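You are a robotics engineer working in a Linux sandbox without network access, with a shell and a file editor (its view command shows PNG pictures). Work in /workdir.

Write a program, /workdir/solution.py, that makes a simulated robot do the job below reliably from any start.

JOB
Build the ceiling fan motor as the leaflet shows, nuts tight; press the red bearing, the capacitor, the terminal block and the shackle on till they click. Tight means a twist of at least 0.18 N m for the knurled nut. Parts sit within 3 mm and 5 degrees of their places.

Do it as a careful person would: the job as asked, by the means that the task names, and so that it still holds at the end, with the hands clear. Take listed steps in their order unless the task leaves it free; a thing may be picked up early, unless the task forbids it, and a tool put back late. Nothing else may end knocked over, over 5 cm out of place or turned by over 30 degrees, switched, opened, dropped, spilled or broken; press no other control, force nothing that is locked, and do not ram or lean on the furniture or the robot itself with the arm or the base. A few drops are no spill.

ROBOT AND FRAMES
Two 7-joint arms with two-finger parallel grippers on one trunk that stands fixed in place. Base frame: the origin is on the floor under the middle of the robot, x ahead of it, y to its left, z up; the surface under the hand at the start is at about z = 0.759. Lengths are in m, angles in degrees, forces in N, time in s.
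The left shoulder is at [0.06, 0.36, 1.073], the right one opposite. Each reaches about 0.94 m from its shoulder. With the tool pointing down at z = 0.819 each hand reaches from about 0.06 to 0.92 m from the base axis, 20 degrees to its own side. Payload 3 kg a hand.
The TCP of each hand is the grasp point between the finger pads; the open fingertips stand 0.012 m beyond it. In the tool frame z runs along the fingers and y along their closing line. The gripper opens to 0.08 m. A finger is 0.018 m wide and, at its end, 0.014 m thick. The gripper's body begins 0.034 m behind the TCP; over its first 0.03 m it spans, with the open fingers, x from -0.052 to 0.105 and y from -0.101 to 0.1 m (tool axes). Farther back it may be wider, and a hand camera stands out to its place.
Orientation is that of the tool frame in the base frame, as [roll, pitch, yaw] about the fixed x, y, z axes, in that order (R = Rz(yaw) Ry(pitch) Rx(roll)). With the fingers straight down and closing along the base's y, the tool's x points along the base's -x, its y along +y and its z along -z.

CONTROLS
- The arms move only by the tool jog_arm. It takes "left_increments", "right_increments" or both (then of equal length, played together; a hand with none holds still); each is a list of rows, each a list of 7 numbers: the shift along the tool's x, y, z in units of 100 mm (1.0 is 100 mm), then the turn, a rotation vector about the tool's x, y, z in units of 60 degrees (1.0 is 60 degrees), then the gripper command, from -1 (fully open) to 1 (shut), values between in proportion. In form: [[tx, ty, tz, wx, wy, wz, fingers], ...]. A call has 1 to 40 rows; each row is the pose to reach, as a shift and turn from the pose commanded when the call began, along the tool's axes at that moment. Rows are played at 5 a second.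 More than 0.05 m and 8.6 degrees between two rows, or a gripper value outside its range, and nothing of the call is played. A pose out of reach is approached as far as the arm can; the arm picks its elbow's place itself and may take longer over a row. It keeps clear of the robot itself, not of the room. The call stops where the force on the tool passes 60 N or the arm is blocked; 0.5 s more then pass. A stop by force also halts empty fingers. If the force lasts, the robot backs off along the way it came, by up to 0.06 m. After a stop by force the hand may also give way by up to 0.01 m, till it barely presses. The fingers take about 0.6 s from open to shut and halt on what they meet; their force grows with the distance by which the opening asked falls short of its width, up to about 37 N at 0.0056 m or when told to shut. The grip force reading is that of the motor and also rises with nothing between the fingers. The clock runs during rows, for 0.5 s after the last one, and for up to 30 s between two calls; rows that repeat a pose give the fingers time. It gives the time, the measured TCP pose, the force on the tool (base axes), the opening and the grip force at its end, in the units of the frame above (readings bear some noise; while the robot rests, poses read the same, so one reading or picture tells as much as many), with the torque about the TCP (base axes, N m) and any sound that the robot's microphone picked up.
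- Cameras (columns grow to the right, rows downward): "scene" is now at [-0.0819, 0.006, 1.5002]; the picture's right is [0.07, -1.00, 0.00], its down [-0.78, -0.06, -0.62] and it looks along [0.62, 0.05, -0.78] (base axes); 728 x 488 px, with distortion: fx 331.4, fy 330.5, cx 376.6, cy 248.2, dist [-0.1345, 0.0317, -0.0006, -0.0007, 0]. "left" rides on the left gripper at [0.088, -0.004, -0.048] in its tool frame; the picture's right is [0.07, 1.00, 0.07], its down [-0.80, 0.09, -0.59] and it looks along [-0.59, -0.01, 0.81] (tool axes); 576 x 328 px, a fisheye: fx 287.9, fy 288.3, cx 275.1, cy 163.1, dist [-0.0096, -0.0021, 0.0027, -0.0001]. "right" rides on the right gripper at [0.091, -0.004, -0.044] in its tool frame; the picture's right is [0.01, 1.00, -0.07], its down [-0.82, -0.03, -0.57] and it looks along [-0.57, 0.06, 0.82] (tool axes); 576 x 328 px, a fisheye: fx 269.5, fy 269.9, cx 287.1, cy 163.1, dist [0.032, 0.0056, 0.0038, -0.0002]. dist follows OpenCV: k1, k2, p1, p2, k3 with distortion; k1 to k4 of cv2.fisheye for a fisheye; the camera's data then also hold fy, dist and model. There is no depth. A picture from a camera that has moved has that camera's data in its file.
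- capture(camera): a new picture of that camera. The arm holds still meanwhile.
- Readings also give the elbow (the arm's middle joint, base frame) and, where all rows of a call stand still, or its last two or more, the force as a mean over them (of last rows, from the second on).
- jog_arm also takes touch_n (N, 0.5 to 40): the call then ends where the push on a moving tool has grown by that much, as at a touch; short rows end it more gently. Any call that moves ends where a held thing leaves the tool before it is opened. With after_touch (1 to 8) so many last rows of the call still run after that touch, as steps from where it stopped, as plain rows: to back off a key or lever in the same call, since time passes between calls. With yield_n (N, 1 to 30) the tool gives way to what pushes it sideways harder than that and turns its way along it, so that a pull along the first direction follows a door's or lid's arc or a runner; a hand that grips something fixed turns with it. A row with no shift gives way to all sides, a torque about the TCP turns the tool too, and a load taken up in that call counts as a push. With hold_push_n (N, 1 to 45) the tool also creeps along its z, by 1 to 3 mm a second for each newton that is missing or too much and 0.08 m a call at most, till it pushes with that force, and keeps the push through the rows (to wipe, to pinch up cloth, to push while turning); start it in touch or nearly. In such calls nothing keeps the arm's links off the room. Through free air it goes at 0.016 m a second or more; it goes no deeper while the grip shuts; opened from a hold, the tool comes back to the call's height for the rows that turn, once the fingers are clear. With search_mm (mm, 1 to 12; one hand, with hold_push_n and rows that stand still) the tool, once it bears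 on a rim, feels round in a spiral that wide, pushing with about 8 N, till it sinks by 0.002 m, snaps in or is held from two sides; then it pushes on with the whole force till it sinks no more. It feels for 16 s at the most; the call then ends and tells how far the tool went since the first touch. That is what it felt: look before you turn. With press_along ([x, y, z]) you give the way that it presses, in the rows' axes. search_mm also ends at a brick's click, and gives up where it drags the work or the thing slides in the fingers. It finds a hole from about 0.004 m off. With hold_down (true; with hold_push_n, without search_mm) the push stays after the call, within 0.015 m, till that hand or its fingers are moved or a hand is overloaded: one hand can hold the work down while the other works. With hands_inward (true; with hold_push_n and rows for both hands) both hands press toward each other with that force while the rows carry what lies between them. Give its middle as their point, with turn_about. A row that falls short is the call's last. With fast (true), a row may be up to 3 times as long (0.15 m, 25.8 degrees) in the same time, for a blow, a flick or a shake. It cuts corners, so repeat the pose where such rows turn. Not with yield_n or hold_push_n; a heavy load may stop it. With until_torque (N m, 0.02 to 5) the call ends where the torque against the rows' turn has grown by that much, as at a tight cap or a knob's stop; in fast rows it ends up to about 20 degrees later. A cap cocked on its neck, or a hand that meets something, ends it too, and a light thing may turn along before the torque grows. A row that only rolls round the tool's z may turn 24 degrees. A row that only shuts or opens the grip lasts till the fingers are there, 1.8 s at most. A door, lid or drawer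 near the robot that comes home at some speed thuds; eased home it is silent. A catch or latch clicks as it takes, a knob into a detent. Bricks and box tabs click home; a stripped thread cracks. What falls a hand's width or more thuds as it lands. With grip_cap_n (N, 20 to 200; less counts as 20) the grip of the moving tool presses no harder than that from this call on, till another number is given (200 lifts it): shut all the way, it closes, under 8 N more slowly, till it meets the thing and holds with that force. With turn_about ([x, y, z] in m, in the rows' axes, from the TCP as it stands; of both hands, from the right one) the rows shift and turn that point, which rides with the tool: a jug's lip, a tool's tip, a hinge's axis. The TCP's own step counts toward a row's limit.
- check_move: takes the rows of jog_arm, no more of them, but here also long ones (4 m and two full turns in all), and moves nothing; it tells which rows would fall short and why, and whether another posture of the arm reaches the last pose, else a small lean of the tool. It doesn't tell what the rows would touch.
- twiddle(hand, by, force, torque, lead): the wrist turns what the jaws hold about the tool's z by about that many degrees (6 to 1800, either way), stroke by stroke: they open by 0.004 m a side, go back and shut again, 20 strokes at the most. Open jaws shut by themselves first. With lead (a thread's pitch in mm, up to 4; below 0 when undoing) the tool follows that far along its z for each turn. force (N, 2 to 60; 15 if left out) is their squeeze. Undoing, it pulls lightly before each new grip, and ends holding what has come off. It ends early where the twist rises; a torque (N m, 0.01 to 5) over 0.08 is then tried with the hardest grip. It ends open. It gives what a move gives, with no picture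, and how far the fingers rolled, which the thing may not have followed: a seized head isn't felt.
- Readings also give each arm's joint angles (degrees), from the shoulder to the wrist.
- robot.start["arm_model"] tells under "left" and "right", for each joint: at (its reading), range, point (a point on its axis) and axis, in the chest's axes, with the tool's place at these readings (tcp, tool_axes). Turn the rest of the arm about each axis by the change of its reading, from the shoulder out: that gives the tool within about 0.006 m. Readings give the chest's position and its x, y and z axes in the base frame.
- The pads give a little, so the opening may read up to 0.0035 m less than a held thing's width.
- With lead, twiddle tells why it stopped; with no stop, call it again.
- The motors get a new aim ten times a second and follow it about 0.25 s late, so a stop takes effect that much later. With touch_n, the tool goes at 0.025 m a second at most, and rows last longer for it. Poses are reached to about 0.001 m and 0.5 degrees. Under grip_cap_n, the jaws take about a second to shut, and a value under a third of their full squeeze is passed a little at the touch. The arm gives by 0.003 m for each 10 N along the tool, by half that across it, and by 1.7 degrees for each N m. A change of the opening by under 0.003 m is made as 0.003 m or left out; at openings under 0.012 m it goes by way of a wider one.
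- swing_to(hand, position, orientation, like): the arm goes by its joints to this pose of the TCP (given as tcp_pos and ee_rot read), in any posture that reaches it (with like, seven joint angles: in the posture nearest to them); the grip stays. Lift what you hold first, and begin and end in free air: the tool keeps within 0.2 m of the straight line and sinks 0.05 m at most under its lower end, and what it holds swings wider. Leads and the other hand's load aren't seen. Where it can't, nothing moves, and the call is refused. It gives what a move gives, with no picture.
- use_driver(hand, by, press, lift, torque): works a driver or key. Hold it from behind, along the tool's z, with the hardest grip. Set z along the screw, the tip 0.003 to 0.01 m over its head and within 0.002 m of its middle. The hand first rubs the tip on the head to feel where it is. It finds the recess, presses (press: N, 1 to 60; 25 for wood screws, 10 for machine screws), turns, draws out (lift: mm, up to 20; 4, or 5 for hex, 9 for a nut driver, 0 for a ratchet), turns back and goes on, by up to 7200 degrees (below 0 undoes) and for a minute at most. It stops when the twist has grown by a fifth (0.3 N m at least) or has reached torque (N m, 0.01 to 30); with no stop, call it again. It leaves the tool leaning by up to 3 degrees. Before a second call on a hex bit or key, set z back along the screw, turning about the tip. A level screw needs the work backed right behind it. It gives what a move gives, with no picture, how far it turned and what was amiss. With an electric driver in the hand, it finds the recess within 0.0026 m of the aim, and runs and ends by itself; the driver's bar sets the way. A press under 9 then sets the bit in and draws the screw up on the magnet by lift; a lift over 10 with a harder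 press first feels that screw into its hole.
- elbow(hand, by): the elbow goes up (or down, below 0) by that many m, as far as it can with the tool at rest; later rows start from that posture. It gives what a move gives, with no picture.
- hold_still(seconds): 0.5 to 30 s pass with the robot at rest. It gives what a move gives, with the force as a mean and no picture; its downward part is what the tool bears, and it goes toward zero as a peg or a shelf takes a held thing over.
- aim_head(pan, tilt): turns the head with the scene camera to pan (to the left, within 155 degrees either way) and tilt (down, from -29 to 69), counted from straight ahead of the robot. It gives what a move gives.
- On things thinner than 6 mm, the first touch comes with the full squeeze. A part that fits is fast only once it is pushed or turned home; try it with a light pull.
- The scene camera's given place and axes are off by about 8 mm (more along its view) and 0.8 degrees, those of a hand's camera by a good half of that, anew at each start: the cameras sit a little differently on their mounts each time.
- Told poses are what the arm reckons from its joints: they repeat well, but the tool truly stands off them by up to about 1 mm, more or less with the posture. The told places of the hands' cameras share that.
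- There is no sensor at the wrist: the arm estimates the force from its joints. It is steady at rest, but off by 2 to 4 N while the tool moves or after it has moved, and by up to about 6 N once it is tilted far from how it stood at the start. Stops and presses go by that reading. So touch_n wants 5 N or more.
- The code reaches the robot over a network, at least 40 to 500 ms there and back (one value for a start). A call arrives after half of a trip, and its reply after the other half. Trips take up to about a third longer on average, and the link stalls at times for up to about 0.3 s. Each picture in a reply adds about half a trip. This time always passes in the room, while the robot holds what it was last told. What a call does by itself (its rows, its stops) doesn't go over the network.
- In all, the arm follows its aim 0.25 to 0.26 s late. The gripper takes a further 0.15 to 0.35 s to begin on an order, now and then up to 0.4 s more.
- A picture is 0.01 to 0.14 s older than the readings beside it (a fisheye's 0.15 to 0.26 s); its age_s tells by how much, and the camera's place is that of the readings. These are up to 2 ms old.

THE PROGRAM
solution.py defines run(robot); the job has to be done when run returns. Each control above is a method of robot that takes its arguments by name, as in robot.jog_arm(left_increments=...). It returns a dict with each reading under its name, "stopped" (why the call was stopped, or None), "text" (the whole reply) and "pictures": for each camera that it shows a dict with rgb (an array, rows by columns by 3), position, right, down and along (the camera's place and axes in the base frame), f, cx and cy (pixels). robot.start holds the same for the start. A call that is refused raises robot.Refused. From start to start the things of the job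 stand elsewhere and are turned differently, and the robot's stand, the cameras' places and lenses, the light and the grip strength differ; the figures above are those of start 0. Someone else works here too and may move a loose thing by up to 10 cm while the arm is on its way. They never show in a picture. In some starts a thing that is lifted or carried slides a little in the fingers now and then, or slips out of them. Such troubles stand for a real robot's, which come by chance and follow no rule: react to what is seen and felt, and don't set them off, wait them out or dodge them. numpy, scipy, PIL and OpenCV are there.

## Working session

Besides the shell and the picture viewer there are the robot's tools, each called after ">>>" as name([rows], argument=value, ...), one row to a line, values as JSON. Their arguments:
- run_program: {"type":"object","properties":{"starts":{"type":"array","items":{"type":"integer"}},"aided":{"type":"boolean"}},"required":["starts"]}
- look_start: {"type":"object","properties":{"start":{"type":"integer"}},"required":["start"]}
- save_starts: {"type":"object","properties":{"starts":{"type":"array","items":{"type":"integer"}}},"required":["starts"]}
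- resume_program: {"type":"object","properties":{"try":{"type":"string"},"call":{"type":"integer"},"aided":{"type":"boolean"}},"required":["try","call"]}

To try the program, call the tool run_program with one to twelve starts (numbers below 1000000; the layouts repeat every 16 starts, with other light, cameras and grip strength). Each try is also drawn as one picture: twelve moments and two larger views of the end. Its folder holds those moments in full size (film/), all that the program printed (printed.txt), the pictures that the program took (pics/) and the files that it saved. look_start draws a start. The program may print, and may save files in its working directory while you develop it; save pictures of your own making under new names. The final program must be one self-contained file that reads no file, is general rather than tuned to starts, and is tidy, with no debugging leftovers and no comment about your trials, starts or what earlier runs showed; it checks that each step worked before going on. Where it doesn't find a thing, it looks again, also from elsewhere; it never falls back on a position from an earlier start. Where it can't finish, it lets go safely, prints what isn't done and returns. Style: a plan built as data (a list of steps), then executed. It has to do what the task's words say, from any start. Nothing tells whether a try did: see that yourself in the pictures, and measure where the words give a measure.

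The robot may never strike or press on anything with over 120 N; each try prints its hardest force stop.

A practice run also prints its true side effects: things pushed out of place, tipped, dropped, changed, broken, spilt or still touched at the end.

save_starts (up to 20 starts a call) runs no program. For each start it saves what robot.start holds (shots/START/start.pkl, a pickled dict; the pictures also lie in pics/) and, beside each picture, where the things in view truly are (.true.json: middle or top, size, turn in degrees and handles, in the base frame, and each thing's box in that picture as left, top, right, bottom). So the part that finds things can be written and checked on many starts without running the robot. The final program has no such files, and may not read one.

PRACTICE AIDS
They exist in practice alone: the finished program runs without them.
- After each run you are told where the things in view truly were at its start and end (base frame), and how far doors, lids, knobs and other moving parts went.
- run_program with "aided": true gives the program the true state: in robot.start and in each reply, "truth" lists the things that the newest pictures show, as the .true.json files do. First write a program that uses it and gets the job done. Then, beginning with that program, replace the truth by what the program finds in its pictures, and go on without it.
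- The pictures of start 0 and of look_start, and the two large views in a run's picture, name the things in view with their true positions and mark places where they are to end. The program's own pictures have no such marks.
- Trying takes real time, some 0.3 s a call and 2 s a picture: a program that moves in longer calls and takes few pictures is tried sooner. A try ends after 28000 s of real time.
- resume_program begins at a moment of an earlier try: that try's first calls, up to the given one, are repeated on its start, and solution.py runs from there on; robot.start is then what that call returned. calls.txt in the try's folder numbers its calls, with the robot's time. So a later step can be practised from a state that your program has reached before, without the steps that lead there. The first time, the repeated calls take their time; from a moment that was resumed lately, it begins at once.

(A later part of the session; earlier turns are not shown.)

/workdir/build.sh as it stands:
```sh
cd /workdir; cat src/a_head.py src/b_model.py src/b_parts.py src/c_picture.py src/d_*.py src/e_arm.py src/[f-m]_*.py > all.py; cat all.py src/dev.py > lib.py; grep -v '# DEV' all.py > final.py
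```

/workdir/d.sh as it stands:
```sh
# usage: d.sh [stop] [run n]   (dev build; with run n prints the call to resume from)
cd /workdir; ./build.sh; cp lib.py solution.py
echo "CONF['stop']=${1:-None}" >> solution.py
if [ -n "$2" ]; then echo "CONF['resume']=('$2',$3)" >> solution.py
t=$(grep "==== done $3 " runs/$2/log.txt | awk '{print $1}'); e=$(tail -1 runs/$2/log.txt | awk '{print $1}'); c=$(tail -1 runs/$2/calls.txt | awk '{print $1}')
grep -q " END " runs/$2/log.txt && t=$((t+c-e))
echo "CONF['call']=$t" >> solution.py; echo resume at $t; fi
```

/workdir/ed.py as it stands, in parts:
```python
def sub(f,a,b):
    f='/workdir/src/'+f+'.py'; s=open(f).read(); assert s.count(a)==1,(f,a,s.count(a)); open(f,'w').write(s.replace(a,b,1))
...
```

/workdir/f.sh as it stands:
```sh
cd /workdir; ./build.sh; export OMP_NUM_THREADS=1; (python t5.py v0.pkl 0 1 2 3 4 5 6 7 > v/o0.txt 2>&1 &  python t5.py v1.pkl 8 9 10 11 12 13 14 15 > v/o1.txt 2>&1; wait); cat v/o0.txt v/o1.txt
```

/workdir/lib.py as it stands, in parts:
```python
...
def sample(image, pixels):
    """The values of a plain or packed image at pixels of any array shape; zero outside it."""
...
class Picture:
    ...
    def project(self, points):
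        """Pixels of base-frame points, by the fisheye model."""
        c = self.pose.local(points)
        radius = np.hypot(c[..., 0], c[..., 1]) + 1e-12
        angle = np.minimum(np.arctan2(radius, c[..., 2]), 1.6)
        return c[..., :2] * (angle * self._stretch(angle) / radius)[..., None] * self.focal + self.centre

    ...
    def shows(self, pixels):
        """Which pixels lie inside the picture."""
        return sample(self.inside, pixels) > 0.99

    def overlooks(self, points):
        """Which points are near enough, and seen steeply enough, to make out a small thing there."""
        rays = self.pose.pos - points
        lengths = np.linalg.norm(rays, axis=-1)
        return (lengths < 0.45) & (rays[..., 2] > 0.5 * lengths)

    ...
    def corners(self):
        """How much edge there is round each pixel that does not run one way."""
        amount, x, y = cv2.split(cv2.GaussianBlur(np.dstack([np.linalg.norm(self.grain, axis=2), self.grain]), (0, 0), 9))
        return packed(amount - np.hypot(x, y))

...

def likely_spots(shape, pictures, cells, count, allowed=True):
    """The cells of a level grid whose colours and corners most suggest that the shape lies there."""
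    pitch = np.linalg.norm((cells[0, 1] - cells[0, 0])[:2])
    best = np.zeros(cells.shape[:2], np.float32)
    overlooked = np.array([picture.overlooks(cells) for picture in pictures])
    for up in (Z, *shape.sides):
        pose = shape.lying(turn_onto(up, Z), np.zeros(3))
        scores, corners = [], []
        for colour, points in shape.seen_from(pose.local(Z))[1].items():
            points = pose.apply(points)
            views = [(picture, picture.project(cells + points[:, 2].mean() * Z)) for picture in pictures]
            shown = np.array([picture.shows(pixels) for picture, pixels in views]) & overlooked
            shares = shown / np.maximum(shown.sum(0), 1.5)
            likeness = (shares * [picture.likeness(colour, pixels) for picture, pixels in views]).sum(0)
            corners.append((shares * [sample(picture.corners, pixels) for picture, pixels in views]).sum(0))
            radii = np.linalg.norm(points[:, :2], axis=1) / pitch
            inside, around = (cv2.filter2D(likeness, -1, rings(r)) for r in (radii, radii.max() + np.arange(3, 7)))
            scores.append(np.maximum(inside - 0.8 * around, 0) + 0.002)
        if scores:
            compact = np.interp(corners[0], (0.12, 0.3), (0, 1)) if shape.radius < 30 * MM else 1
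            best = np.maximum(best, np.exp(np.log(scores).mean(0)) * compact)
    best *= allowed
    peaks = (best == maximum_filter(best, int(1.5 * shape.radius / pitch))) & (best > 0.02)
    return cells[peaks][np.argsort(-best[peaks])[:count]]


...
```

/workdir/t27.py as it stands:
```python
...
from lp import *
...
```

```bash
cd /workdir; cat src/i_hold.py src/m_plan.py src/dev.py
```

```text
# ------------------------------------------------------------------------- taking and carrying

LIGHT_TOUCH, FIRM_TOUCH = 7, 20  # newtons
CATCH = 0.5 * MM  # a hole finds its pin from this far off


class Hold:
    """A part in the fingers. pose is the part's pose in the tool frame."""

    def __init__(self, shop, part, transfer):
        self.shop, self.part, self.arm, self.grasp = shop, part, transfer.arm, transfer.grasp
        self.opening = transfer.opening
        self.pose = self.grasp.tool.inverse()
        self.looks = self.origin = None

    def take(self, pictures):
        """Goes over the part, makes sure that it is still there, and grips it."""
        shop, arm, part, grasp = self.shop, self.arm, self.part, self.grasp
        tool = part.pose @ grasp.tool
        above = (shop.bench.relief().depth(tool.apply(finger_points(0)), 6).max() + 8 * MM) * Z
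        shop.travel(arm, tool.shifted(above), self.opening)
        picture, blockers = arm.look(), shop.bench.blockers(part.middle, part)
        own = [p for p in (*pictures, picture) if np.array_equal(p.focal, picture.focal)]
        pose = fit(part.shape, part.pose, own, SLIDE, COARSE[2:], blockers)
        score = match(part.shape, fit(part.shape, pose, [picture], SLIDE, FINE, blockers), [picture], blockers=blockers)[0]
        log("hover", score, pose.pos - part.pose.pos, pose.yaw - part.pose.yaw, fit(part.shape, pose, [picture], SLIDE, FINE, blockers).pos - pose.pos)  # DEV
        if score < 0.4 * part.shape.least:
            raise Trouble(f"the {part.shape.name} has moved")
        part.pose, tool = pose, pose @ grasp.tool
        arm.settle(tool.shifted(above), within=0.7 * MM)
        arm.move(tool.shifted(-3 * MM * Z * grasp.grounded), (1 if grasp.grounded else 3) * MM, touch_n=LIGHT_TOUCH)
        arrived = arm.pose.near(tool, 2.5 * MM, 2)
        if arrived:
            arm.grip(0)
        log("gripped", arrived, arm.gap / MM, grasp.width / MM, arm.pose.pos - tool.pos)  # DEV
        if not (arrived and self.firm):
            arm.grip(self.opening)
            arm.move(tool.shifted(above), 10 * MM)
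            raise Trouble(f"the fingers missed the {part.shape.name}")
        self.pose = self.pose.shifted(arm.pose.local(tool.pos) * (1, 0, 1))
        self.origin, self.down = part.pose, -arm.pose.rot[2]
        self.looks = fit(part.shape, self.pose, [arm.look().in_frame(arm.pose)], SHIFT, FINE)
        log("looks", self.looks.pos - self.pose.pos)  # DEV
        part.lose(part.middle)

    @property
    def firm(self):
        return -4 * MM < self.arm.gap - self.grasp.width < 2.5 * MM

    @property
    def where(self):
        """The part's pose in the base frame."""
        return self.arm.pose @ self.pose

    def tool_for(self, pose):
        return pose @ self.pose.inverse()

    def check(self, picture):
        """Takes note if a picture shows that the part has slid down or turned in the fingers."""
        shape, pictures, ticks = self.part.shape, [picture.in_frame(picture.tool)], np.arange(0, 9, 0.5) * MM
        shifts = lattice(ticks, ticks) @ [self.down, -picture.tool.rot[2]]
        finds = []
        for angle in np.array([0, 1, -1, 2, -2, 3, -3, 5, -5]) * np.degrees(0.7 * MM / max(shape.radius, shape.height)):
            swung = Pose().turned(turn(Y, angle), about=5 * MM * Z)
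            scores = match(shape, swung @ self.looks, pictures, shifts)
            scores[0] *= 1.15 if angle == 0 else 1
            finds.append((scores.max() / (1 + 0.08 * bool(angle)), swung.shifted(shifts[scores.argmax()])))
        score, slip = max(finds, key=lambda find: find[0])
        log("SLID" if not slip.near(Pose(), 1e-4, 0.1) else "in hand", score, slip.pos, turn_vector(slip.rot)[1], match(shape, self.looks, pictures)[0])  # DEV
        if score > 0.5 * shape.least:
            self.pose, self.looks = slip @ self.pose, slip @ self.looks

    def carry(self, pose):
        """Lifts the part gently and brings it to a pose."""
        if self.arm.move(self.arm.aim.shifted(8 * MM * Z), 3 * MM) and self.firm:
            self.shop.travel(self.arm, self.tool_for(pose), hold=self)
        if not self.firm:
            raise Trouble(f"the {self.part.shape.name} slipped out")

    def lower(self, pose, touch=LIGHT_TOUCH):
        """Moves the part to a pose until it meets something; gives how far above the pose it then is."""
        self.arm.move(self.tool_for(pose), 1.5 * MM, touch_n=touch)
        log("lower", touch, self.where.pos - pose.pos, "F", self.arm.force * MM, self.arm.heard)  # DEV
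        return (self.where.pos - pose.pos)[2]

    def feel_in(self, seat, touch, enough):
        """Lowers the part; where it meets a rim, tries the likeliest places nearby. Tells whether it got that low."""
        lever = self.part.shape.radius * np.radians(1)
        doubt = np.random.default_rng(0).standard_t(4, (3000, 3)) * (0.7, 0.7, 0.4 * bool(self.part.shape.period)) * MM
        guesses, level = doubt, np.inf
        aim = seat
        for _ in range(20):
            short = self.lower(aim, touch)
            log("  at", self.where.pos - seat.pos)  # DEV
            if short < enough or not self.firm:
                return short < enough
            tried = np.array([*((self.where.pos + aim.pos) / 2 - seat.pos)[:2], wrap(aim.yaw - seat.yaw) * lever])
            if short < level - 4 * MM:
                guesses, level = doubt + tried / 2, short
            guesses = guesses[np.linalg.norm(guesses - tried, axis=1) > CATCH]
            x, y, arc = guesses[KDTree(guesses).query_ball_point(guesses[:300], CATCH, return_length=True).argmax()]
            aim = seat.shifted(np.array([x, y, 0])).turned(turn(Z, arc / lever))
            clear = self.tool_for(aim.shifted((short + 2.5 * MM) * Z))
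            self.arm.follow([self.arm.aim.at_height(clear.pos[2])] * 2 + [clear] * 2)
        return False

    def let_go(self):
        """Takes the push off, opens, and draws the fingers up clear of the part."""
        arm = self.arm
        arm.move(arm.pose.shifted(0.3 * MM * Z), 2 * MM)
        self.part.pose, self.part.last_seen = self.where, self.where.pos
        arm.grip(self.grasp.width + 7 * MM)
        arm.move(arm.aim.shifted(20 * MM * Z), 7 * MM)

    def put_down(self, pose):
        self.carry(pose.shifted(12 * MM * Z))
        self.lower(pose.shifted(-2 * MM * Z))
        self.let_go()

    def give_back(self):
        """After a failure, puts the part back where it lay, or notes where it fell."""
        try:
            if self.origin and not self.part.pose and self.firm:
                self.put_down(self.origin)
        finally:
            if not self.part.pose:
                self.part.lose(self.where.pos)


# ------------------------------------------------------------------------- the plan

def seat_at(z, xy=(0, 0), yaw=0):
    """A place in the housing's frame, given in millimetres."""
    return Pose(np.array([*xy, z]) * MM, turn(Z, yaw))


def make_plan():
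    """The leaflet's steps, in its order."""
    return [
        Survey("find the parts"),
        Fit("press in the red bearing", RED_BEARING, seat_at(-23.7), HOUSING, 4.5, 3, press_gap=0, clicks=True),
        Fit("lay in the rotor ring", ROTOR, seat_at(-7), HOUSING, 7, 9),
        Fit("stand the stator in the bearing", STATOR, seat_at(-23.4), RED_BEARING, 15.4, 6),
        Fit("slide on the brass spacer", SPACER, seat_at(7), STATOR, 89, 60, press_gap=18),
        Fit("slide on the blue bearing", BLUE_BEARING, seat_at(18), STATOR, 78, 60, press_gap=18, touch=FIRM_TOUCH),
        Fit("put on the upper cover", COVER, seat_at(2), STATOR, 94, 20),
        *(Fit(f"put on washer {k + 1}", WASHER, seat_at(8, stud), HOUSING, 17, 12, press_gap=10)
          for k, stud in enumerate(STUDS)),
        *(Fit(f"put on nut {k + 1}", NUT, seat_at(15.8, stud), HOUSING, 9.2, 4) for k, stud in enumerate(STUDS)),
        Tighten("tighten the nuts", run=5.8, twist=0.3),
        Fit("slide on the collar", COLLAR, seat_at(40), STATOR, 56, 35, press_gap=18, touch=FIRM_TOUCH),
        Fit("slide on the carrier", CARRIER, seat_at(54, yaw=-90), STATOR, 42, 20, press_gap=18, touch=FIRM_TOUCH),
        Fit("press on the terminal block", BLOCK, seat_at(58, (0, 37.4), -90), CARRIER, 6, 4, press_gap=0, clicks=True),
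        Fit("press on the capacitor", CAPACITOR, seat_at(58, (0, -35.3)), CARRIER, 6.2, 4, press_gap=0, clicks=True),
        Straighten("set the carrier straight"),
        Fit("press on the shackle", SHACKLE, seat_at(78, yaw=-90), STATOR, 18, 12, press_gap=12, clicks=True),
        Straighten("see that the carrier is still straight"),
    ]


def attempt(step, shop, tries=6):
    """Does a step, trying again after a failure; tells whether it is done."""
    tries = CONF.get("tries", tries)  # DEV
    for _ in range(tries):
        try:
            step.do(shop)
            return True
        except (Trouble, shop.robot.Refused) as trouble:
            print(f"{step.name}: {trouble}")
            log_trouble(step, trouble)  # DEV
    return False


def clear_hands(shop):
    """Opens both hands and moves them aside."""
    for arm in sorted(shop.arms, key=lambda arm: arm is not shop.working):
        try:
            arm.grip(max(arm.opening, arm.gap + 7 * MM))
            shop.park(arm)
        except (Trouble, shop.robot.Refused) as trouble:
            print(f"The {arm.side} hand could not be parked: {trouble}")


def run(robot):
    shop, plan = Workshop(robot), make_plan()
    shop, plan = restore(shop, plan)  # DEV
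    while plan and attempt(plan[0], shop):
        plan.pop(0)
        checkpoint(shop, plan)  # DEV
    clear_hands(shop)
    print("Not done: " + "; ".join(step.name for step in plan) if plan else "The motor is built.")
    summary(shop)  # DEV


import os, pickle, time, sys, io, traceback
FINDS = {}
STATE = dict(calls=0, t=0, pics=0, notes=[], sounds=[], maxf=0)
CONF = dict(resume=None, stop=None)
def log(*a):
    def f(v):
        if isinstance(v, np.ndarray): return "(" + " ".join("%.1f" % x for x in v.ravel() * 1000) + ")"
        if isinstance(v, (float, np.floating)): return "%.2f" % v
        return str(v)
    line = "%4d %4.0f p%d " % (STATE["calls"], STATE["t"], STATE["pics"]) + " ".join(f(v) for v in a)
    if a[0] in ("SLID", "searched", "missing", "check_move", "motor not seen", "NOTE"): STATE["notes"].append(str(STATE["calls"]) + ":" + " ".join(f(v) for v in a)[:40])
    if os.getcwd() != "/workdir":
        with open("log.txt", "a") as o: o.write(line + "\n")
    elif os.environ.get("V"): print(line)
def truth(shape, pose):
    t = STATE.get("truth")
    if not t: return ""
    t = t["things"] if isinstance(t, dict) else t
    m = pose.apply(shape.middle); t = [x for x in t if shape.name.split()[-1] == x["name"].split()[-1] and "centre" in x]
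    if not t: return "TRUE none"
    x = min(t, key=lambda x: np.linalg.norm(x["centre"] - m))
    return "TRUE d%s yaw %s tilt %s z %s" % (((x["centre"] - m) / MM).round(1).tolist(), x.get("yaw"), x.get("tilt"), x.get("foot_top_z"))
def log_reply(arm):
    r = arm.reply; STATE["t"] = r["t"]; STATE["maxf"] = max(STATE["maxf"], np.linalg.norm(arm.force))
    h = [l for l in r["text"].splitlines() if "heard" in l]
    if h: STATE["sounds"].append("%d:%s" % (STATE["calls"], h[0][7:30])); log("  ~", h)
    if arm.stopped and "touch" not in arm.stopped: log("  stopped", arm.stopped, arm.pose.pos, arm.force * MM)
def log_picture(arm, picture, data):
    STATE["pics"] += 1
    os.makedirs("p", exist_ok=True)
    d = {k: v for k, v in data.items() if k != "rgb"}
    pickle.dump((d, (arm.mount_error.pos, arm.mount_error.rot), (arm.pose.pos, arm.pose.rot), arm.gap, picture.white, arm.side, STATE["calls"], cv2.imencode(".jpg", picture.rgb, [1, 97, cv2.IMWRITE_JPEG_SAMPLING_FACTOR, 0x111111])[1].tobytes()), open("p/%d.pkl" % STATE["pics"], "wb"))
def log_trouble(step, trouble):
    log("TROUBLE", step.name, trouble, [f.name for f in traceback.extract_tb(trouble.__traceback__)])
SHAPES = {s.name: s for s in (HOUSING, *KIT, *PROPS.values())}
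CLASSES = {k: v for k, v in list(globals().items()) if isinstance(v, type) and v.__module__ == Pose.__module__}
class P_(pickle.Pickler):
    def persistent_id(self, o):
        if isinstance(o, Shape): return ("s", o.name)
        if isinstance(o, type) and CLASSES.get(o.__name__) is o: return ("c", o.__name__)
        if o is STATE.get("robot", 0): return ("r", 0)
class U_(pickle.Unpickler):
    def persistent_load(self, i): return SHAPES[i[1]] if i[0] == "s" else CLASSES[i[1]] if i[0] == "c" else STATE.get("robot")
def checkpoint(shop, plan):
    n = len(make_plan()) - len(plan)
    log("==== done", n, make_plan()[n - 1].name, "q", [a.angles.round().astype(int).tolist() for a in shop.arms])
    with open("ck%d.pkl" % n, "wb") as o: P_(o).dump((shop, STATE["calls"]))
    if CONF["stop"] == n: del plan[:]
def restore(shop, plan):
    for k in CONF.get("skip", ()): plan[k - 1].do = lambda shop: None
    if CONF["resume"]:
        name, n = CONF["resume"]
        fresh = shop
        shop, calls = U_(open("/workdir/runs/%s/ck%d.pkl" % (name, n), "rb")).load()
        for a, b in zip([shop, *shop.arms], [fresh, *fresh.arms]): a.__dict__ = {**b.__dict__, **a.__dict__}
        for a, b in zip(shop.arms, fresh.arms): a.body = b.body
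        STATE["calls"] += CONF.get("call", calls)
        for p in shop.bench.known(): p.pose = Pose(p.pose.pos, Rotation.from_matrix(p.pose.rot).as_matrix())
        for a in shop.arms: a._read(STATE["robot"].start)
        return shop, plan[n:]
    return shop, plan
def summary(shop):
    log("END", [(p.shape.name, (p.middle * 1000).round(1).tolist()) for p in shop.bench.fitted()][:1])
    print("sounds", *STATE["sounds"], "| notes", STATE["notes"][:12], "| maxF %.0f pics %d cpu %.0f" % (STATE["maxf"], STATE["pics"], time.process_time()))
class Counting:
    def __init__(self, robot): self._r = robot
    def __getattr__(self, k):
        v = getattr(self._r, k)
        if k in ("start", "Refused"): return v
        def call(*a, **kw):
            STATE["calls"] += 1
            r = v(*a, **kw)
            if r.get("truth"): STATE["truth"] = r["truth"]
            return r
        return call
_run = run
def run(robot):
    STATE["robot"] = Counting(robot)
    _run(STATE["robot"])
```

```bash
cd /workdir; cat src/j_steps.py
```

```text
# ------------------------------------------------------------------------- the kinds of step

HARDEST_PRESS = 50  # newtons


@dataclass
class Survey:
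    """Finds the bench and the parts on it."""
    name: str

    def do(self, shop):
        shop.get_bearings()
        shop.bench.search(shop.survey())
        shop.bench.add_props()


@dataclass
class Fit:
    """Puts one part in its place.

    seat: its place in the housing's frame.
    guide: the fitted part that it goes into or onto.
    lead: how far above its seat it first meets the guide, in millimetres.
    drop: from how far above its seat it may be let go, in millimetres.
    press_gap: the opening with which the fingertips can press on it, in millimetres.
    clicks: whether it has to be pressed until it clicks.
    touch: the push with which it is felt in, in newtons.
    """
    name: str
    shape: Shape
    seat: Pose
    guide: Shape
    lead: float
    drop: float
    press_gap: float = None
    clicks: bool = False
    touch: float = LIGHT_TOUCH
    part: Part = None
    clicked: bool = False
    wrong_way_round: bool = False
    shunned: list = field(default_factory=list)

    def do(self, shop):
        bench = shop.bench
        self.part = self.part or self.choose_part(bench)
        if not self.part.pose and self.shunned:
            self.inspect(shop)
        if self.wrong_way_round or not (self.on_guide(bench) or self.is_home(bench)):
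            self.fetch(shop)
            self.inspect(shop)
        if self.on_guide(bench) and not self.is_home(bench):
            self.press(shop)
            self.inspect(shop)
        if not self.is_home(bench):
            raise Trouble(f"the {self.shape.name} is not home")
        self.part.seat = self.seat

    def choose_part(self, bench):
        """Of like parts, the one with the most room round it."""
        def room(part):
            others = [p for p in bench.known(without=part) if p.shape in (HOUSING, *KIT)]
            return min(np.linalg.norm(p.middle - part.middle) - p.shape.radius for p in others) if part.pose else -1

        return max((part for part in bench.parts if part.shape is self.shape and not part.seat), key=room)

    def place(self, bench):
        """The seat in the base frame, going by where the guide was last seen."""
        guide = bench.fitted(self.guide)[0]
        pose = guide.pose @ guide.seat.inverse() @ self.seat
        return Pose(pose.apply(self.lead * MM * Z), turn(Z, pose.yaw)).at_height(bench.frame.pos[2] + self.seat.pos[2])

    def error(self, bench):
        """The part's pose in its seat's frame."""
        guide = bench.fitted(self.guide)[0]
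        seat = guide.pose @ guide.seat.inverse() @ self.seat if self.guide is CARRIER else self.place(bench)
        return seat.inverse() @ self.part.pose

    def on_guide(self, bench):
        """Whether the part is so placed that a press may bring it home."""
        if not self.part.pose or self.press_gap is None:
            return False
        error = self.error(bench)
        return np.linalg.norm(error.pos[:2]) < 2 * MM and error.tilt < 6 and error.pos[2] < (self.lead + 0.5) * MM

    def is_home(self, bench):
        leeway = (4.5 * MM, 6) if self.guide is CARRIER else (2.5 * MM, 3.5)
        return bool(self.part.pose) and self.clicked >= self.clicks and self.error(bench).near(Pose(), *leeway)

    def fetch(self, shop):
        """Takes the part and puts it onto its guide, by way of the board if it has to be turned over."""
        bench, part = shop.bench, self.part
        for _ in range(4):
            pictures = shop.examine(part)
            direct = part.pose.tilt < 20 and plan_transfer(bench, shop.arms, part, [self.place(bench)], self.drop * MM,
                                                           self.shunned, half_turn=self.wrong_way_round)
            transfer = direct or self.plan_detour(shop)
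            if direct and shop.motor_seen_by is not transfer.arm:
                shop.watch_motor(transfer.arm, self.seat.apply(self.lead / 2 * MM * Z), self.guide)
            self.shunned.append(part.pose @ transfer.grasp.tool)
            hold = Hold(shop, part, transfer)
            try:
                hold.take(pictures)
                if direct:
                    return self.insert(shop.bench, hold, transfer)
                hold.put_down(transfer.goal @ transfer.spin)
            finally:
                hold.give_back()
        raise Trouble(f"the {self.shape.name} would not come to lie right")

    def plan_detour(self, shop):
        """A transfer to a free spot that leaves the part upright, or on its side with its top ahead, or as it lies."""
        spot = shop.bench.free_spot(self.part)
        for rot in (np.eye(3), turn(Y, 90) @ turn(Z, 90), self.part.pose.rot):
            goals = [self.shape.lying(turn(Z, yaw) @ rot, spot) for yaw in (0, 45, -45, 90, -90)]
            transfer = plan_transfer(shop.bench, shop.arms, self.part, goals, 8 * MM, self.shunned,
                                     makeshift=rot is self.part.pose.rot)
            if transfer:
                return transfer
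        raise Trouble(f"there is no way to grip the {self.shape.name}")

    def insert(self, bench, hold, transfer):
        """Brings the held part over its guide, looks once more, feels it in and lets it go."""
        arm, lead, seat = hold.arm, self.lead * MM, self.place(bench) @ transfer.spin
        hold.carry(seat.shifted((lead + 12 * MM) * Z))
        hold.check(arm.look())
        arm.heard, hold.shop.motor_seen_by = "", None
        arm.settle(hold.tool_for(seat.shifted((lead + 3 * MM) * Z)))
        lowest, threaded = transfer.rise - 1 * MM, max(self.drop, self.lead - 4) * MM
        if not hold.feel_in(seat.shifted(lowest * Z), self.touch, threaded - lowest):
            raise Trouble(f"the {self.shape.name} did not go in")
        hold.let_go()
        self.clicked, self.wrong_way_round = "snap" in arm.heard, False

    def inspect(self, shop):
        """Sees how far along its guide the part has got; counts it as lost if it is not there."""
        bench, shape, part, seat = shop.bench, self.shape, self.part, self.place(shop.bench)
        pictures = shop.views(shop.working, seat.apply(shape.middle), 0.13 + 0.6 * shape.radius, subject=part)
        bench.track_carrier(pictures)
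        blockers, ticks = bench.blockers(seat.pos, part), np.arange(-3, 4) * MM
        heights = [self.place(bench).shifted(rise * Z) for rise in np.arange(0, self.lead + 5, 5) * MM]
        level = best_match(shape, heights, pictures, lattice(ticks, ticks, ticks[1:-1]), blockers)[1]
        level = fit(shape, level, pictures, LEVEL, COARSE if shape.period else FINE, blockers)
        leaning = fit(shape, level, pictures, FREE, COARSE, blockers)
        score, other = (match(shape, pose, pictures, blockers=blockers)[0] for pose in (level, leaning))
        part.pose = leaning if other > 1.15 * score else level
        log("inspect", score, other, self.error(bench).pos, "tilt", leaning.tilt, "yaw", self.error(bench).yaw, truth(shape, part.pose))  # DEV
        if max(score, other) < 0.7 * shape.least:
            part.lose(part.last_seen)
        seen, part.seat = part.pose, self.seat if part.pose and self.error(bench).near(Pose(), 3 * MM, 3) else None
        shop.motor_seen_by = shop.working if bench.track_motor(pictures, self.guide) else None
        part.pose, part.seat = seen, None

    def pressing_pose(self, shop):
        """An arm and a tool pose at which the fingertips lie on top of the part when it is home."""
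        bench, seat, choices = shop.bench, self.place(shop.bench), []
        relief, top = bench.relief(without=self.part), seat.apply(self.shape.height * Z)
        for arm, yaw, tilt in itertools.product(shop.arms, range(90, 450, 180 if self.shape is SHACKLE else 15), (0, 50)):
            rot = seat.rot @ turn(Z, yaw) @ turn(Y, tilt) @ DOWN
            tool = Pose(top - rot @ (-HALF_PAD * np.sign(tilt), 0, FINGERTIP), rot)
            if relief.depth(tool.apply(arm.outline(self.press_gap * MM + 6 * MM)), 3).max() < 0:
                choices.append((arm.strain(tool) + tilt + 10 * (arm is not shop.working), arm, tool))
        for _, arm, tool in sorted(choices, key=lambda choice: choice[0]):
            if within_reach(bench, arm, tool):
                return arm, tool
        raise Trouble(f"there is no room to press the {self.shape.name}")

    def press(self, shop):
        """Presses the part down with the fingertips, harder and harder until it is home."""
        arm, tool = self.pressing_pose(shop)
        start = tool.shifted((self.error(shop.bench).pos[2] + 12 * MM) * Z)
        clear = max(0.0, shop.bench.relief().depth(start.apply(finger_points(0)), 3).max() + 5 * MM)
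        shop.travel(arm, start.shifted(clear * Z), self.press_gap * MM)
        arm.settle(start.shifted(clear * Z), within=0.7 * MM)
        unloaded, arm.heard = arm.force[2], ""
        arm.move(tool.shifted(-3 * MM * Z), 2 * MM, touch_n=15)
        for _ in range(60):
            push, short = arm.force[2] - unloaded, arm.pose.pos[2] - tool.pos[2]
            self.clicked |= "snap" in arm.heard
            log("  press", push, short / MM, arm.heard)  # DEV
            if push > HARDEST_PRESS or "limit" in str(arm.stopped) or (self.clicked if self.clicks else push > 15 and short < 1 * MM):
                break
            arm.move(arm.aim.shifted(-np.clip(short / 3, 1.5 * MM, 4 * MM) * Z), 1.5 * MM)
        arm.move(start, 5 * MM)
        self.wrong_way_round = self.clicks and not self.clicked and self.shape.period == 180


@dataclass
class Tighten:
    """Runs the nuts down crosswise, so that the cover stays level, and then turns each one tight.

    run: how far the nuts have to go down, in millimetres, at one turn for each.
    twist: the torque at which a nut counts as tight, in newton metres.
    """
    name: str
    run: float
    twist: float
    turned: dict = field(default_factory=dict)

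    STROKE, OPEN = 118, 34 * MM

    def do(self, shop):
        nuts = shop.bench.fitted(NUT)
        for nut in nuts:
            if self.turned.setdefault(nut, 0) < 360 * self.run - 240:
                self.run_down(shop, self.reach_round(shop, nut), nut, 360 * self.run - 240)
                self.turn_tight(shop, shop.working, nut, test=True)  # DEV
        for nut in 2 * nuts:
            arm = self.reach_round(shop, nut)
            self.run_down(shop, arm, nut, 360 * self.run + 150)
            self.turn_tight(shop, arm, nut)

    def tool_on(self, shop, nut, angle):
        """The tool's pose on a nut, that many degrees into a stroke, with the camera facing the shaft."""
        housing = shop.bench.housing.pose
        top = housing.apply(self.seat_after(nut, angle).apply((NUT.height - 0.5 * MM) * Z))
        return Pose(top, turn(Z, heading(housing.pos - top) + self.STROKE / 2 - angle) @ DOWN)

    def seat_after(self, nut, angle):
        """A nut's place in the housing's frame once it is turned that much farther."""
        before, after = np.minimum((self.turned[nut] + np.array([0, angle])) / 360, self.run)
        return nut.seat.shifted((before - after) * MM * Z)

    def reach_round(self, shop, nut):
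        """Brings open fingers round a nut; gives the arm."""
        arm = shop.arm_for(nut.middle)
        shop.watch_motor(arm, nut.seat.pos)
        tool = self.tool_on(shop, nut, 0)
        shop.travel(arm, tool.shifted(22 * MM * Z), self.OPEN)
        if not arm.move(tool, 3 * MM, touch_n=LIGHT_TOUCH):
            raise Trouble("the fingers do not get round a nut")
        arm.settle(tool)
        return arm

    def count_turn(self, shop, nut, angle):
        nut.seat = self.seat_after(nut, angle)
        nut.pose = shop.bench.housing.pose @ nut.seat
        self.turned[nut] += angle
        shop.motor_seen_by = None

    def way_back(self, shop, nut, start):
        return [start, *line(start, self.tool_on(shop, nut, 0), 10 * MM, swing=23.8)]

    def run_down(self, shop, arm, nut, goal):
        """Makes quick strokes, a few in each call, until a nut has been turned that far."""
        while self.turned[nut] < goal:
            poses, openings = [], []
            while self.turned[nut] < goal and len(poses) < 28:
                back = self.way_back(shop, nut, poses[-1] if poses else arm.aim)
                forth = [self.tool_on(shop, nut, angle) for angle in np.linspace(0, self.STROKE, 6)]
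                poses += back + forth
                openings += [self.OPEN] * len(back) + [0] * len(forth)
                self.count_turn(shop, nut, self.STROKE)
            if not arm.follow(poses, openings) or abs(arm.gap - 2 * NUT.radius) > 3.5 * MM:
                log("NOTE", "stroke", arm.stopped, arm.gap / MM)  # DEV
                arm.grip(self.OPEN)
                raise Trouble("the fingers lost a nut")
        log("run down", self.turned[nut], arm.torque[2], arm.force * MM, truth(NUT, nut.pose))  # DEV
        arm.grip(self.OPEN)

    def turn_tight(self, shop, arm, nut, test=False):
        """Makes slow strokes until a nut resists with the twist asked."""
        for _ in range(12):
            arm.follow(self.way_back(shop, nut, arm.aim) + [self.tool_on(shop, nut, angle) for angle in (0, 5, 10)])
            arm.grip(0)
            start, holds = arm.pose, abs(arm.gap - 2 * NUT.radius) < 3.5 * MM
            stroke = [self.tool_on(shop, nut, angle) for angle in range(13, self.STROKE + 1, 3)]
            if test: stroke = stroke[:15]  # DEV
            resists = not arm.follow(stroke, until_torque=self.twist)
            log("  test" if test else "tight" if resists else "  loose", resists, self.turned[nut], start.offset(arm.pose)[1], arm.torque[2], arm.gap / MM, truth(NUT, nut.pose))  # DEV
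            self.count_turn(shop, nut, start.offset(arm.pose)[1])
            arm.grip(self.OPEN)
            if test: return  # DEV
            if holds and resists:
                return
        raise Trouble("a nut does not get tight")


@dataclass
class Straighten:
    """Swings the loaded carrier, which turns freely on the shaft, back to its place by the capacitor's top."""
    name: str

    def do(self, shop):
        capacitor = shop.bench.fitted(CAPACITOR)[0]
        arm = shop.arm_for(shop.bench.housing.pose.apply(capacitor.seat.pos))
        for allowed in (1.2, 1.5, 2, 3):
            shop.watch_motor(arm, capacitor.seat.pos * Z)
            swing = (shop.bench.housing.pose.inverse() @ capacitor.pose @ capacitor.seat.inverse()).yaw
            if abs(swing) < allowed:
                return
            self.swing_back(shop, arm, capacitor, swing)
        raise Trouble("the carrier does not stay straight")

    def swing_back(self, shop, arm, capacitor, swing):
        width, yaws = 2 * CAPACITOR.radius, np.linspace(swing, 0, 3 + int(abs(swing) / 3))
        grips = [capacitor.seat @ Pose(CAPACITOR.height * Z, turn(Z, yaw) @ DOWN) for yaw in (90, -90)]
        arcs = [[shop.bench.housing.pose @ Pose(rot=turn(Z, yaw)) @ grip for yaw in yaws] for grip in grips]
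        arc = min(arcs, key=lambda arc: arm.strain(arc[0]) + arm.strain(arc[-1]))
        shop.travel(arm, arc[0].shifted(25 * MM * Z), width + 20 * MM)
        if not arm.move(arc[0], 3 * MM, touch_n=LIGHT_TOUCH):
            raise Trouble("the fingers do not get round the capacitor")
        arm.grip(width)
        arm.follow(arc)
        arm.settle(arc[-1], within=0.5 * MM)
        arm.grip(width + 20 * MM)
```

```bash
cd /workdir; cat t27.py; cat lp.py; cat t5.py; ls runs | tail -14; df -h /workdir | tail -1; free -m; cat /sys/fs/cgroup/memory.max 2>/dev/null; cat /sys/fs/cgroup/memory.events 2>/dev/null
```

```text
import resource
import numpy,cv2; m('cv')
from lp import *
m('lib'); r='036_start5'; fr=ck(r,1).bench.frame
P=[pic(r,n) for n in range(4,12)]; find_mount_error(P); m('cal')
Workshop.find_housing(None,P,fr.pos[2]+np.arange(-46,-13,4)*MM); m('housing')
P=[pic(r,n) for n in range(18,32)]; b=Bench(fr); m('pics'); t=time.time(); b.search(P); m('search'); print(time.time()-t,len(b.lost()))
from dat import *
def pic(run,n):
    d,e,t,gap,w,side,call,j=pickle.load(open(f'/workdir/runs/{run}/p/{n}.pkl','rb')); d['rgb']=cv2.imdecode(np.frombuffer(j,np.uint8),1)
    p=Picture(d,Pose(*e),Pose(*t),gap); p.white=w; p.side=side; p.call=call; return p
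def ck(run,n): return U_(open(f'/workdir/runs/{run}/ck{n}.pkl','rb')).load()[0]
from t4 import *
import sys,time
res={}
for s in map(int,sys.argv[2:]):
    P,B,T=load(s); t0=time.time(); W=[p for p in P if p.tag=='wide']
    b=Bench(B); b.search(W); out=[]
    for nm,sh in NAMES.items():
        def lab(p):
            d=[np.linalg.norm(p.apply(sh.middle)-t['centre']) for t in T if t['name']==nm]
            return '?' if not d else '*' if min(d)<.0025 else '~' if min(d)<.012 else 'x'
        f=sorted(FINDS[sh.name],key=lambda f:-f[0]); n=4 if sh in(NUT,WASHER) else 1
        got=''.join(lab(p.pose) if p.pose else '-' for p in b.parts if p.shape is sh)
        out.append('%s%s%02d/%02d'%(sh.name[:3],got,f[n-1][0]*100 if len(f)>=n else 0,f[n][0]*100 if len(f)>n else 0))
    print('%2d'%s,' '.join(out),'%.0fs'%(time.time()-t0),flush=True); res[s]=[(p.shape.name,p.pose) for p in b.parts]
pickle.dump(res,open(sys.argv[1],'wb'))
034_start0
035_start0
036_start1
036_start10
036_start11
036_start15
036_start2
036_start3
036_start4
036_start5
036_start6
036_start7
036_start8
036_start9
/dev/vda        252G  3.5G   78G   5% /
               total        used        free      shared  buff/cache   available
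Mem:            3984         269        3798          13          81        3714
Swap:              0           0           0
```

```bash
cd /workdir; cat ed.py; cat > /tmp/p.py <<'E'
from ed import *
sub('d_wide','''    overlooked = np.array([picture.overlooks(cells) for picture in pictures])
''','')
sub('d_wide','''            views = [(picture, picture.project(cells + points[:, 2].mean() * Z)) for picture in pictures]
            shown = np.array([picture.shows(pixels) for picture, pixels in views]) & overlooked
            shares = shown / np.maximum(shown.sum(0), 1.5)
            likeness = (shares * [picture.likeness(colour, pixels) for picture, pixels in views]).sum(0)
            corners.append((shares * [sample(picture.corners, pixels) for picture, pixels in views]).sum(0))
''','''            likeness, angular = plan_view(pictures, colour, cells + points[:, 2].mean() * Z)
            corners.append(angular)
''')
sub('d_wide','''def likely_spots(''','''def plan_view(pictures, colour, points):
    """The likeness to a colour and the amount of corners at some points, as means over the pictures that show them."""
    sums = np.zeros((3, *points.shape[:-1]))
    for picture in pictures:
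        near = picture.overlooks(points)
        pixels = picture.project(points[near])
        values = [picture.likeness(colour, pixels), sample(picture.corners, pixels), np.ones(len(pixels))]
        sums[:, near] += picture.shows(pixels) * values
    return sums[:2] / np.maximum(sums[2], 1.5)


def likely_spots(''')
E
PYTHONPATH=. python /tmp/p.py; ./build.sh; OMP_NUM_THREADS=1 python t27.py; grep -n "found\|done 1 " runs/036_start5/log.txt | head -24 | cut -c1-110
```

```text
def sub(f,a,b):
    f='/workdir/src/'+f+'.py'; s=open(f).read(); assert s.count(a)==1,(f,a,s.count(a)); open(f,'w').write(s.replace(a,b,1))
def cut(f,a,b,new):
    f='/workdir/src/'+f+'.py'; s=open(f).read(); assert s.count(a)==1,(f,a,s.count(a)); i=s.index(a); j=s.index(b,i+1) if b else len(s); open(f,'w').write(s[:i]+new+s[j:])
cv 42 43 | lib 92 92 | cal 152 145 | housing 168 168 | pics 168 168 | search 252 252 | 34.25733923912048 3
6: 108  125 p33 found upper cover (546.4 272.4 778.1) tilt 0.00 [0.65, 0.03, 0.02, 0.02, 0.06]
7: 108  125 p33 found rotor ring (674.5 -282.2 765.1) tilt 0.00 [0.7, 0.03, 0.07, 0.12, 0.06]
8: 108  125 p33 found carrier (480.9 -285.2 777.5) tilt 0.00 [0.58, 0.04, 0.05, 0.05, 0.05]
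9: 108  125 p33 found stator (677.1 -453.8 818.8) tilt 0.00 [0.28, 0.05, 0.06, 0.03, 0.03]
10: 108  125 p33 found blue bearing (554.9 -289.7 761.0) tilt 0.00 [0.71, 0.09, 0.16, 0.08, 0.07]
11: 108  125 p33 found red bearing (554.7 -229.9 762.9) tilt 0.00 [0.61, 0.05, 0.07, 0.06, 0.23]
12: 108  125 p33 found terminal block (427.4 -545.9 758.9) tilt 180.00 [0.5, 0.11, 0.08, 0.16, 0.15]
13: 108  125 p33 found capacitor (480.2 -390.5 784.1) tilt 0.00 [0.06, 0.4, 0.42, 0.14, 0.14]
14: 108  125 p33 found nut (431.3 49.8 763.1) tilt 11.69 [0.1, 0.48, 0.12, 0.12, 0.12, 0.74, 0.22, 0.13]
15: 108  125 p33 found nut (537.4 129.6 770.6) tilt 0.00 [0.1, 0.48, 0.12, 0.12, 0.12, 0.74, 0.22, 0.13]
16: 108  125 p33 found collar (499.7 -509.2 762.7) tilt 0.00 [0.71, 0.27, 0.2, 0.0, 0.11]
17: 108  125 p33 found shackle (554.9 -415.8 771.6) tilt 90.00 [0.4, 0.27, 0.34, 0.0, 0.1]
18: 108  125 p33 found brass spacer (555.3 -345.2 761.9) tilt 9.06 [0.64, 0.0, 0.0, 0.01, 0.32]
19: 108  125 p33 found washer (614.1 93.4 766.1) tilt 0.00 [0.41, 0.39, 0.46, 0.42, 0.03, 0.03, 0.07, 0.07]
20: 108  125 p33 found washer (602.7 136.5 766.7) tilt 0.00 [0.41, 0.39, 0.46, 0.42, 0.03, 0.03, 0.07, 0.07]
21: 108  125 p33 found washer (656.3 140.9 766.1) tilt 0.00 [0.41, 0.39, 0.46, 0.42, 0.03, 0.03, 0.07, 0.07]
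22: 108  125 p33 found washer (656.9 94.5 766.3) tilt 0.00 [0.41, 0.39, 0.46, 0.42, 0.03, 0.03, 0.07, 0.07]
23: 108  125 p33 ==== done 1 find the parts q [[-9, 14, 0, 111, 0, 56, -8], [33, 6, 5, 134, -1, 41, -1]]
73: 244  367 p60 found blue bearing (564.0 -227.9 764.1) tilt 0.00 [0.71, 0.28]
104: 330  513 p76 found nut (424.5 131.2 763.6) tilt 0.00 [0.42, 0.42, 0.17, 0.41, 0.22, 0.49]
162: 464  745 p105 found nut (512.0 -407.9 765.3) tilt 82.87 [0.13, 0.13, 0.32, 0.08, 0.17]
```

```bash
cd /workdir; time sh f.sh
```

```text
 0 rot*79/09 sta*38/06 bra*51/40 blu*73/21 upp*74/05 was****45/15 col*67/33 car*61/07 red*60/13 nut****63/19 cap*43/12 ter?51/25 sha?44/23 31s
 1 rot*70/09 sta*36/05 bra*67/33 blu*73/13 upp*73/05 was****42/05 col*44/20 car*57/06 red*56/12 nut-***22/15 cap*35/08 ter*46/18 sha?38/29 33s
 2 rot*76/10 sta*39/04 bra*46/37 blu*75/23 upp*59/06 was****37/19 col*70/38 car*64/05 red*68/10 nut-~**21/13 cap?42/16 ter?55/19 sha?45/44 29s
 3 rot*81/13 sta*37/06 bra*63/42 blu*77/21 upp*57/03 was****44/18 col*64/23 car*65/05 red*60/13 nut-**~12/10 cap*44/26 ter?53/21 sha?40/26 30s
 4 rot*74/12 sta*32/04 bra*64/42 blu*78/19 upp~67/02 was****48/13 col~68/23 car*61/06 red*52/14 nut****58/15 cap?57/57 ter?57/17 sha?40/31 30s
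 5 rot*76/13 sta*28/05 bra*65/49 blu*75/11 upp*63/06 was~**~35/22 col*63/22 car*60/08 red*61/25 nut--**22/15 cap*30/13 ter?49/23 sha?41/27 29s
 6 rot*79/10 sta*40/05 bra*51/33 blu*76/17 upp*47/05 was~*~*37/15 col*69/40 car*62/06 red*58/11 nut--**19/14 cap?52/52 ter?55/19 sha?46/24 29s
 7 rot*75/13 sta*33/05 bra*47/38 blu*73/22 upp*67/04 was****38/14 col*66/22 car*55/09 red*58/10 nut****55/16 cap*38/29 ter*48/23 sha*39/16 27s
 8 rot~72/12 sta*34/06 bra*57/34 blu*77/23 upp*70/05 was~***45/04 col*57/21 car*59/05 red*67/14 nut-***18/16 cap?47/08 ter?53/21 sha?43/22 31s
 9 rot*78/17 sta*38/04 bra*53/40 blu*75/20 upp*67/03 was****53/14 col*70/27 car*59/07 red*61/16 nut-***24/17 cap*51/51 ter?60/21 sha?46/38 30s
10 rot*71/12 sta*30/06 bra*65/27 blu*71/23 upp*65/05 was**x*38/16 col*58/25 car*56/16 red*57/38 nut****44/37 cap?55/55 ter?48/46 sha?38/31 27s
11 rot*77/15 sta*42/06 bra*76/41 blu*77/18 upp*75/06 was****50/14 col*71/22 car*62/08 red*66/13 nut***~48/25 cap*53/36 ter?51/26 sha?45/28 29s
12 rot*75/10 sta*37/06 bra*63/36 blu*74/21 upp*57/04 was****47/20 col*68/28 car*52/07 red*66/13 nut****37/20 cap?47/34 ter?55/24 sha?43/33 30s
13 rot*76/13 sta*30/07 bra*43/37 blu*71/15 upp*65/04 was****55/13 col*61/36 car*50/04 red*46/15 nut****48/20 cap?36/30 ter?47/17 sha?36/34 29s
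14 rot*69/12 sta*30/05 bra*58/34 blu*74/18 upp*73/05 was~**~55/16 col*66/30 car*56/07 red*65/15 nut-***25/25 cap?52/08 ter?53/19 sha?45/31 29s
15 rot*77/15 sta*34/04 bra*62/34 blu*74/00 upp*53/05 was****43/17 col*74/25 car*57/06 red*64/12 nut-***23/22 cap?26/10 ter?43/24 sha?48/32 27s
real	3m59.221s
user	7m48.053s
sys	0m0.714s
```

```bash
cd /workdir; ./d.sh None; echo "CONF['skip']=range(8,17); CONF['tries']=3" >> solution.py
```

```text
(no output)
```

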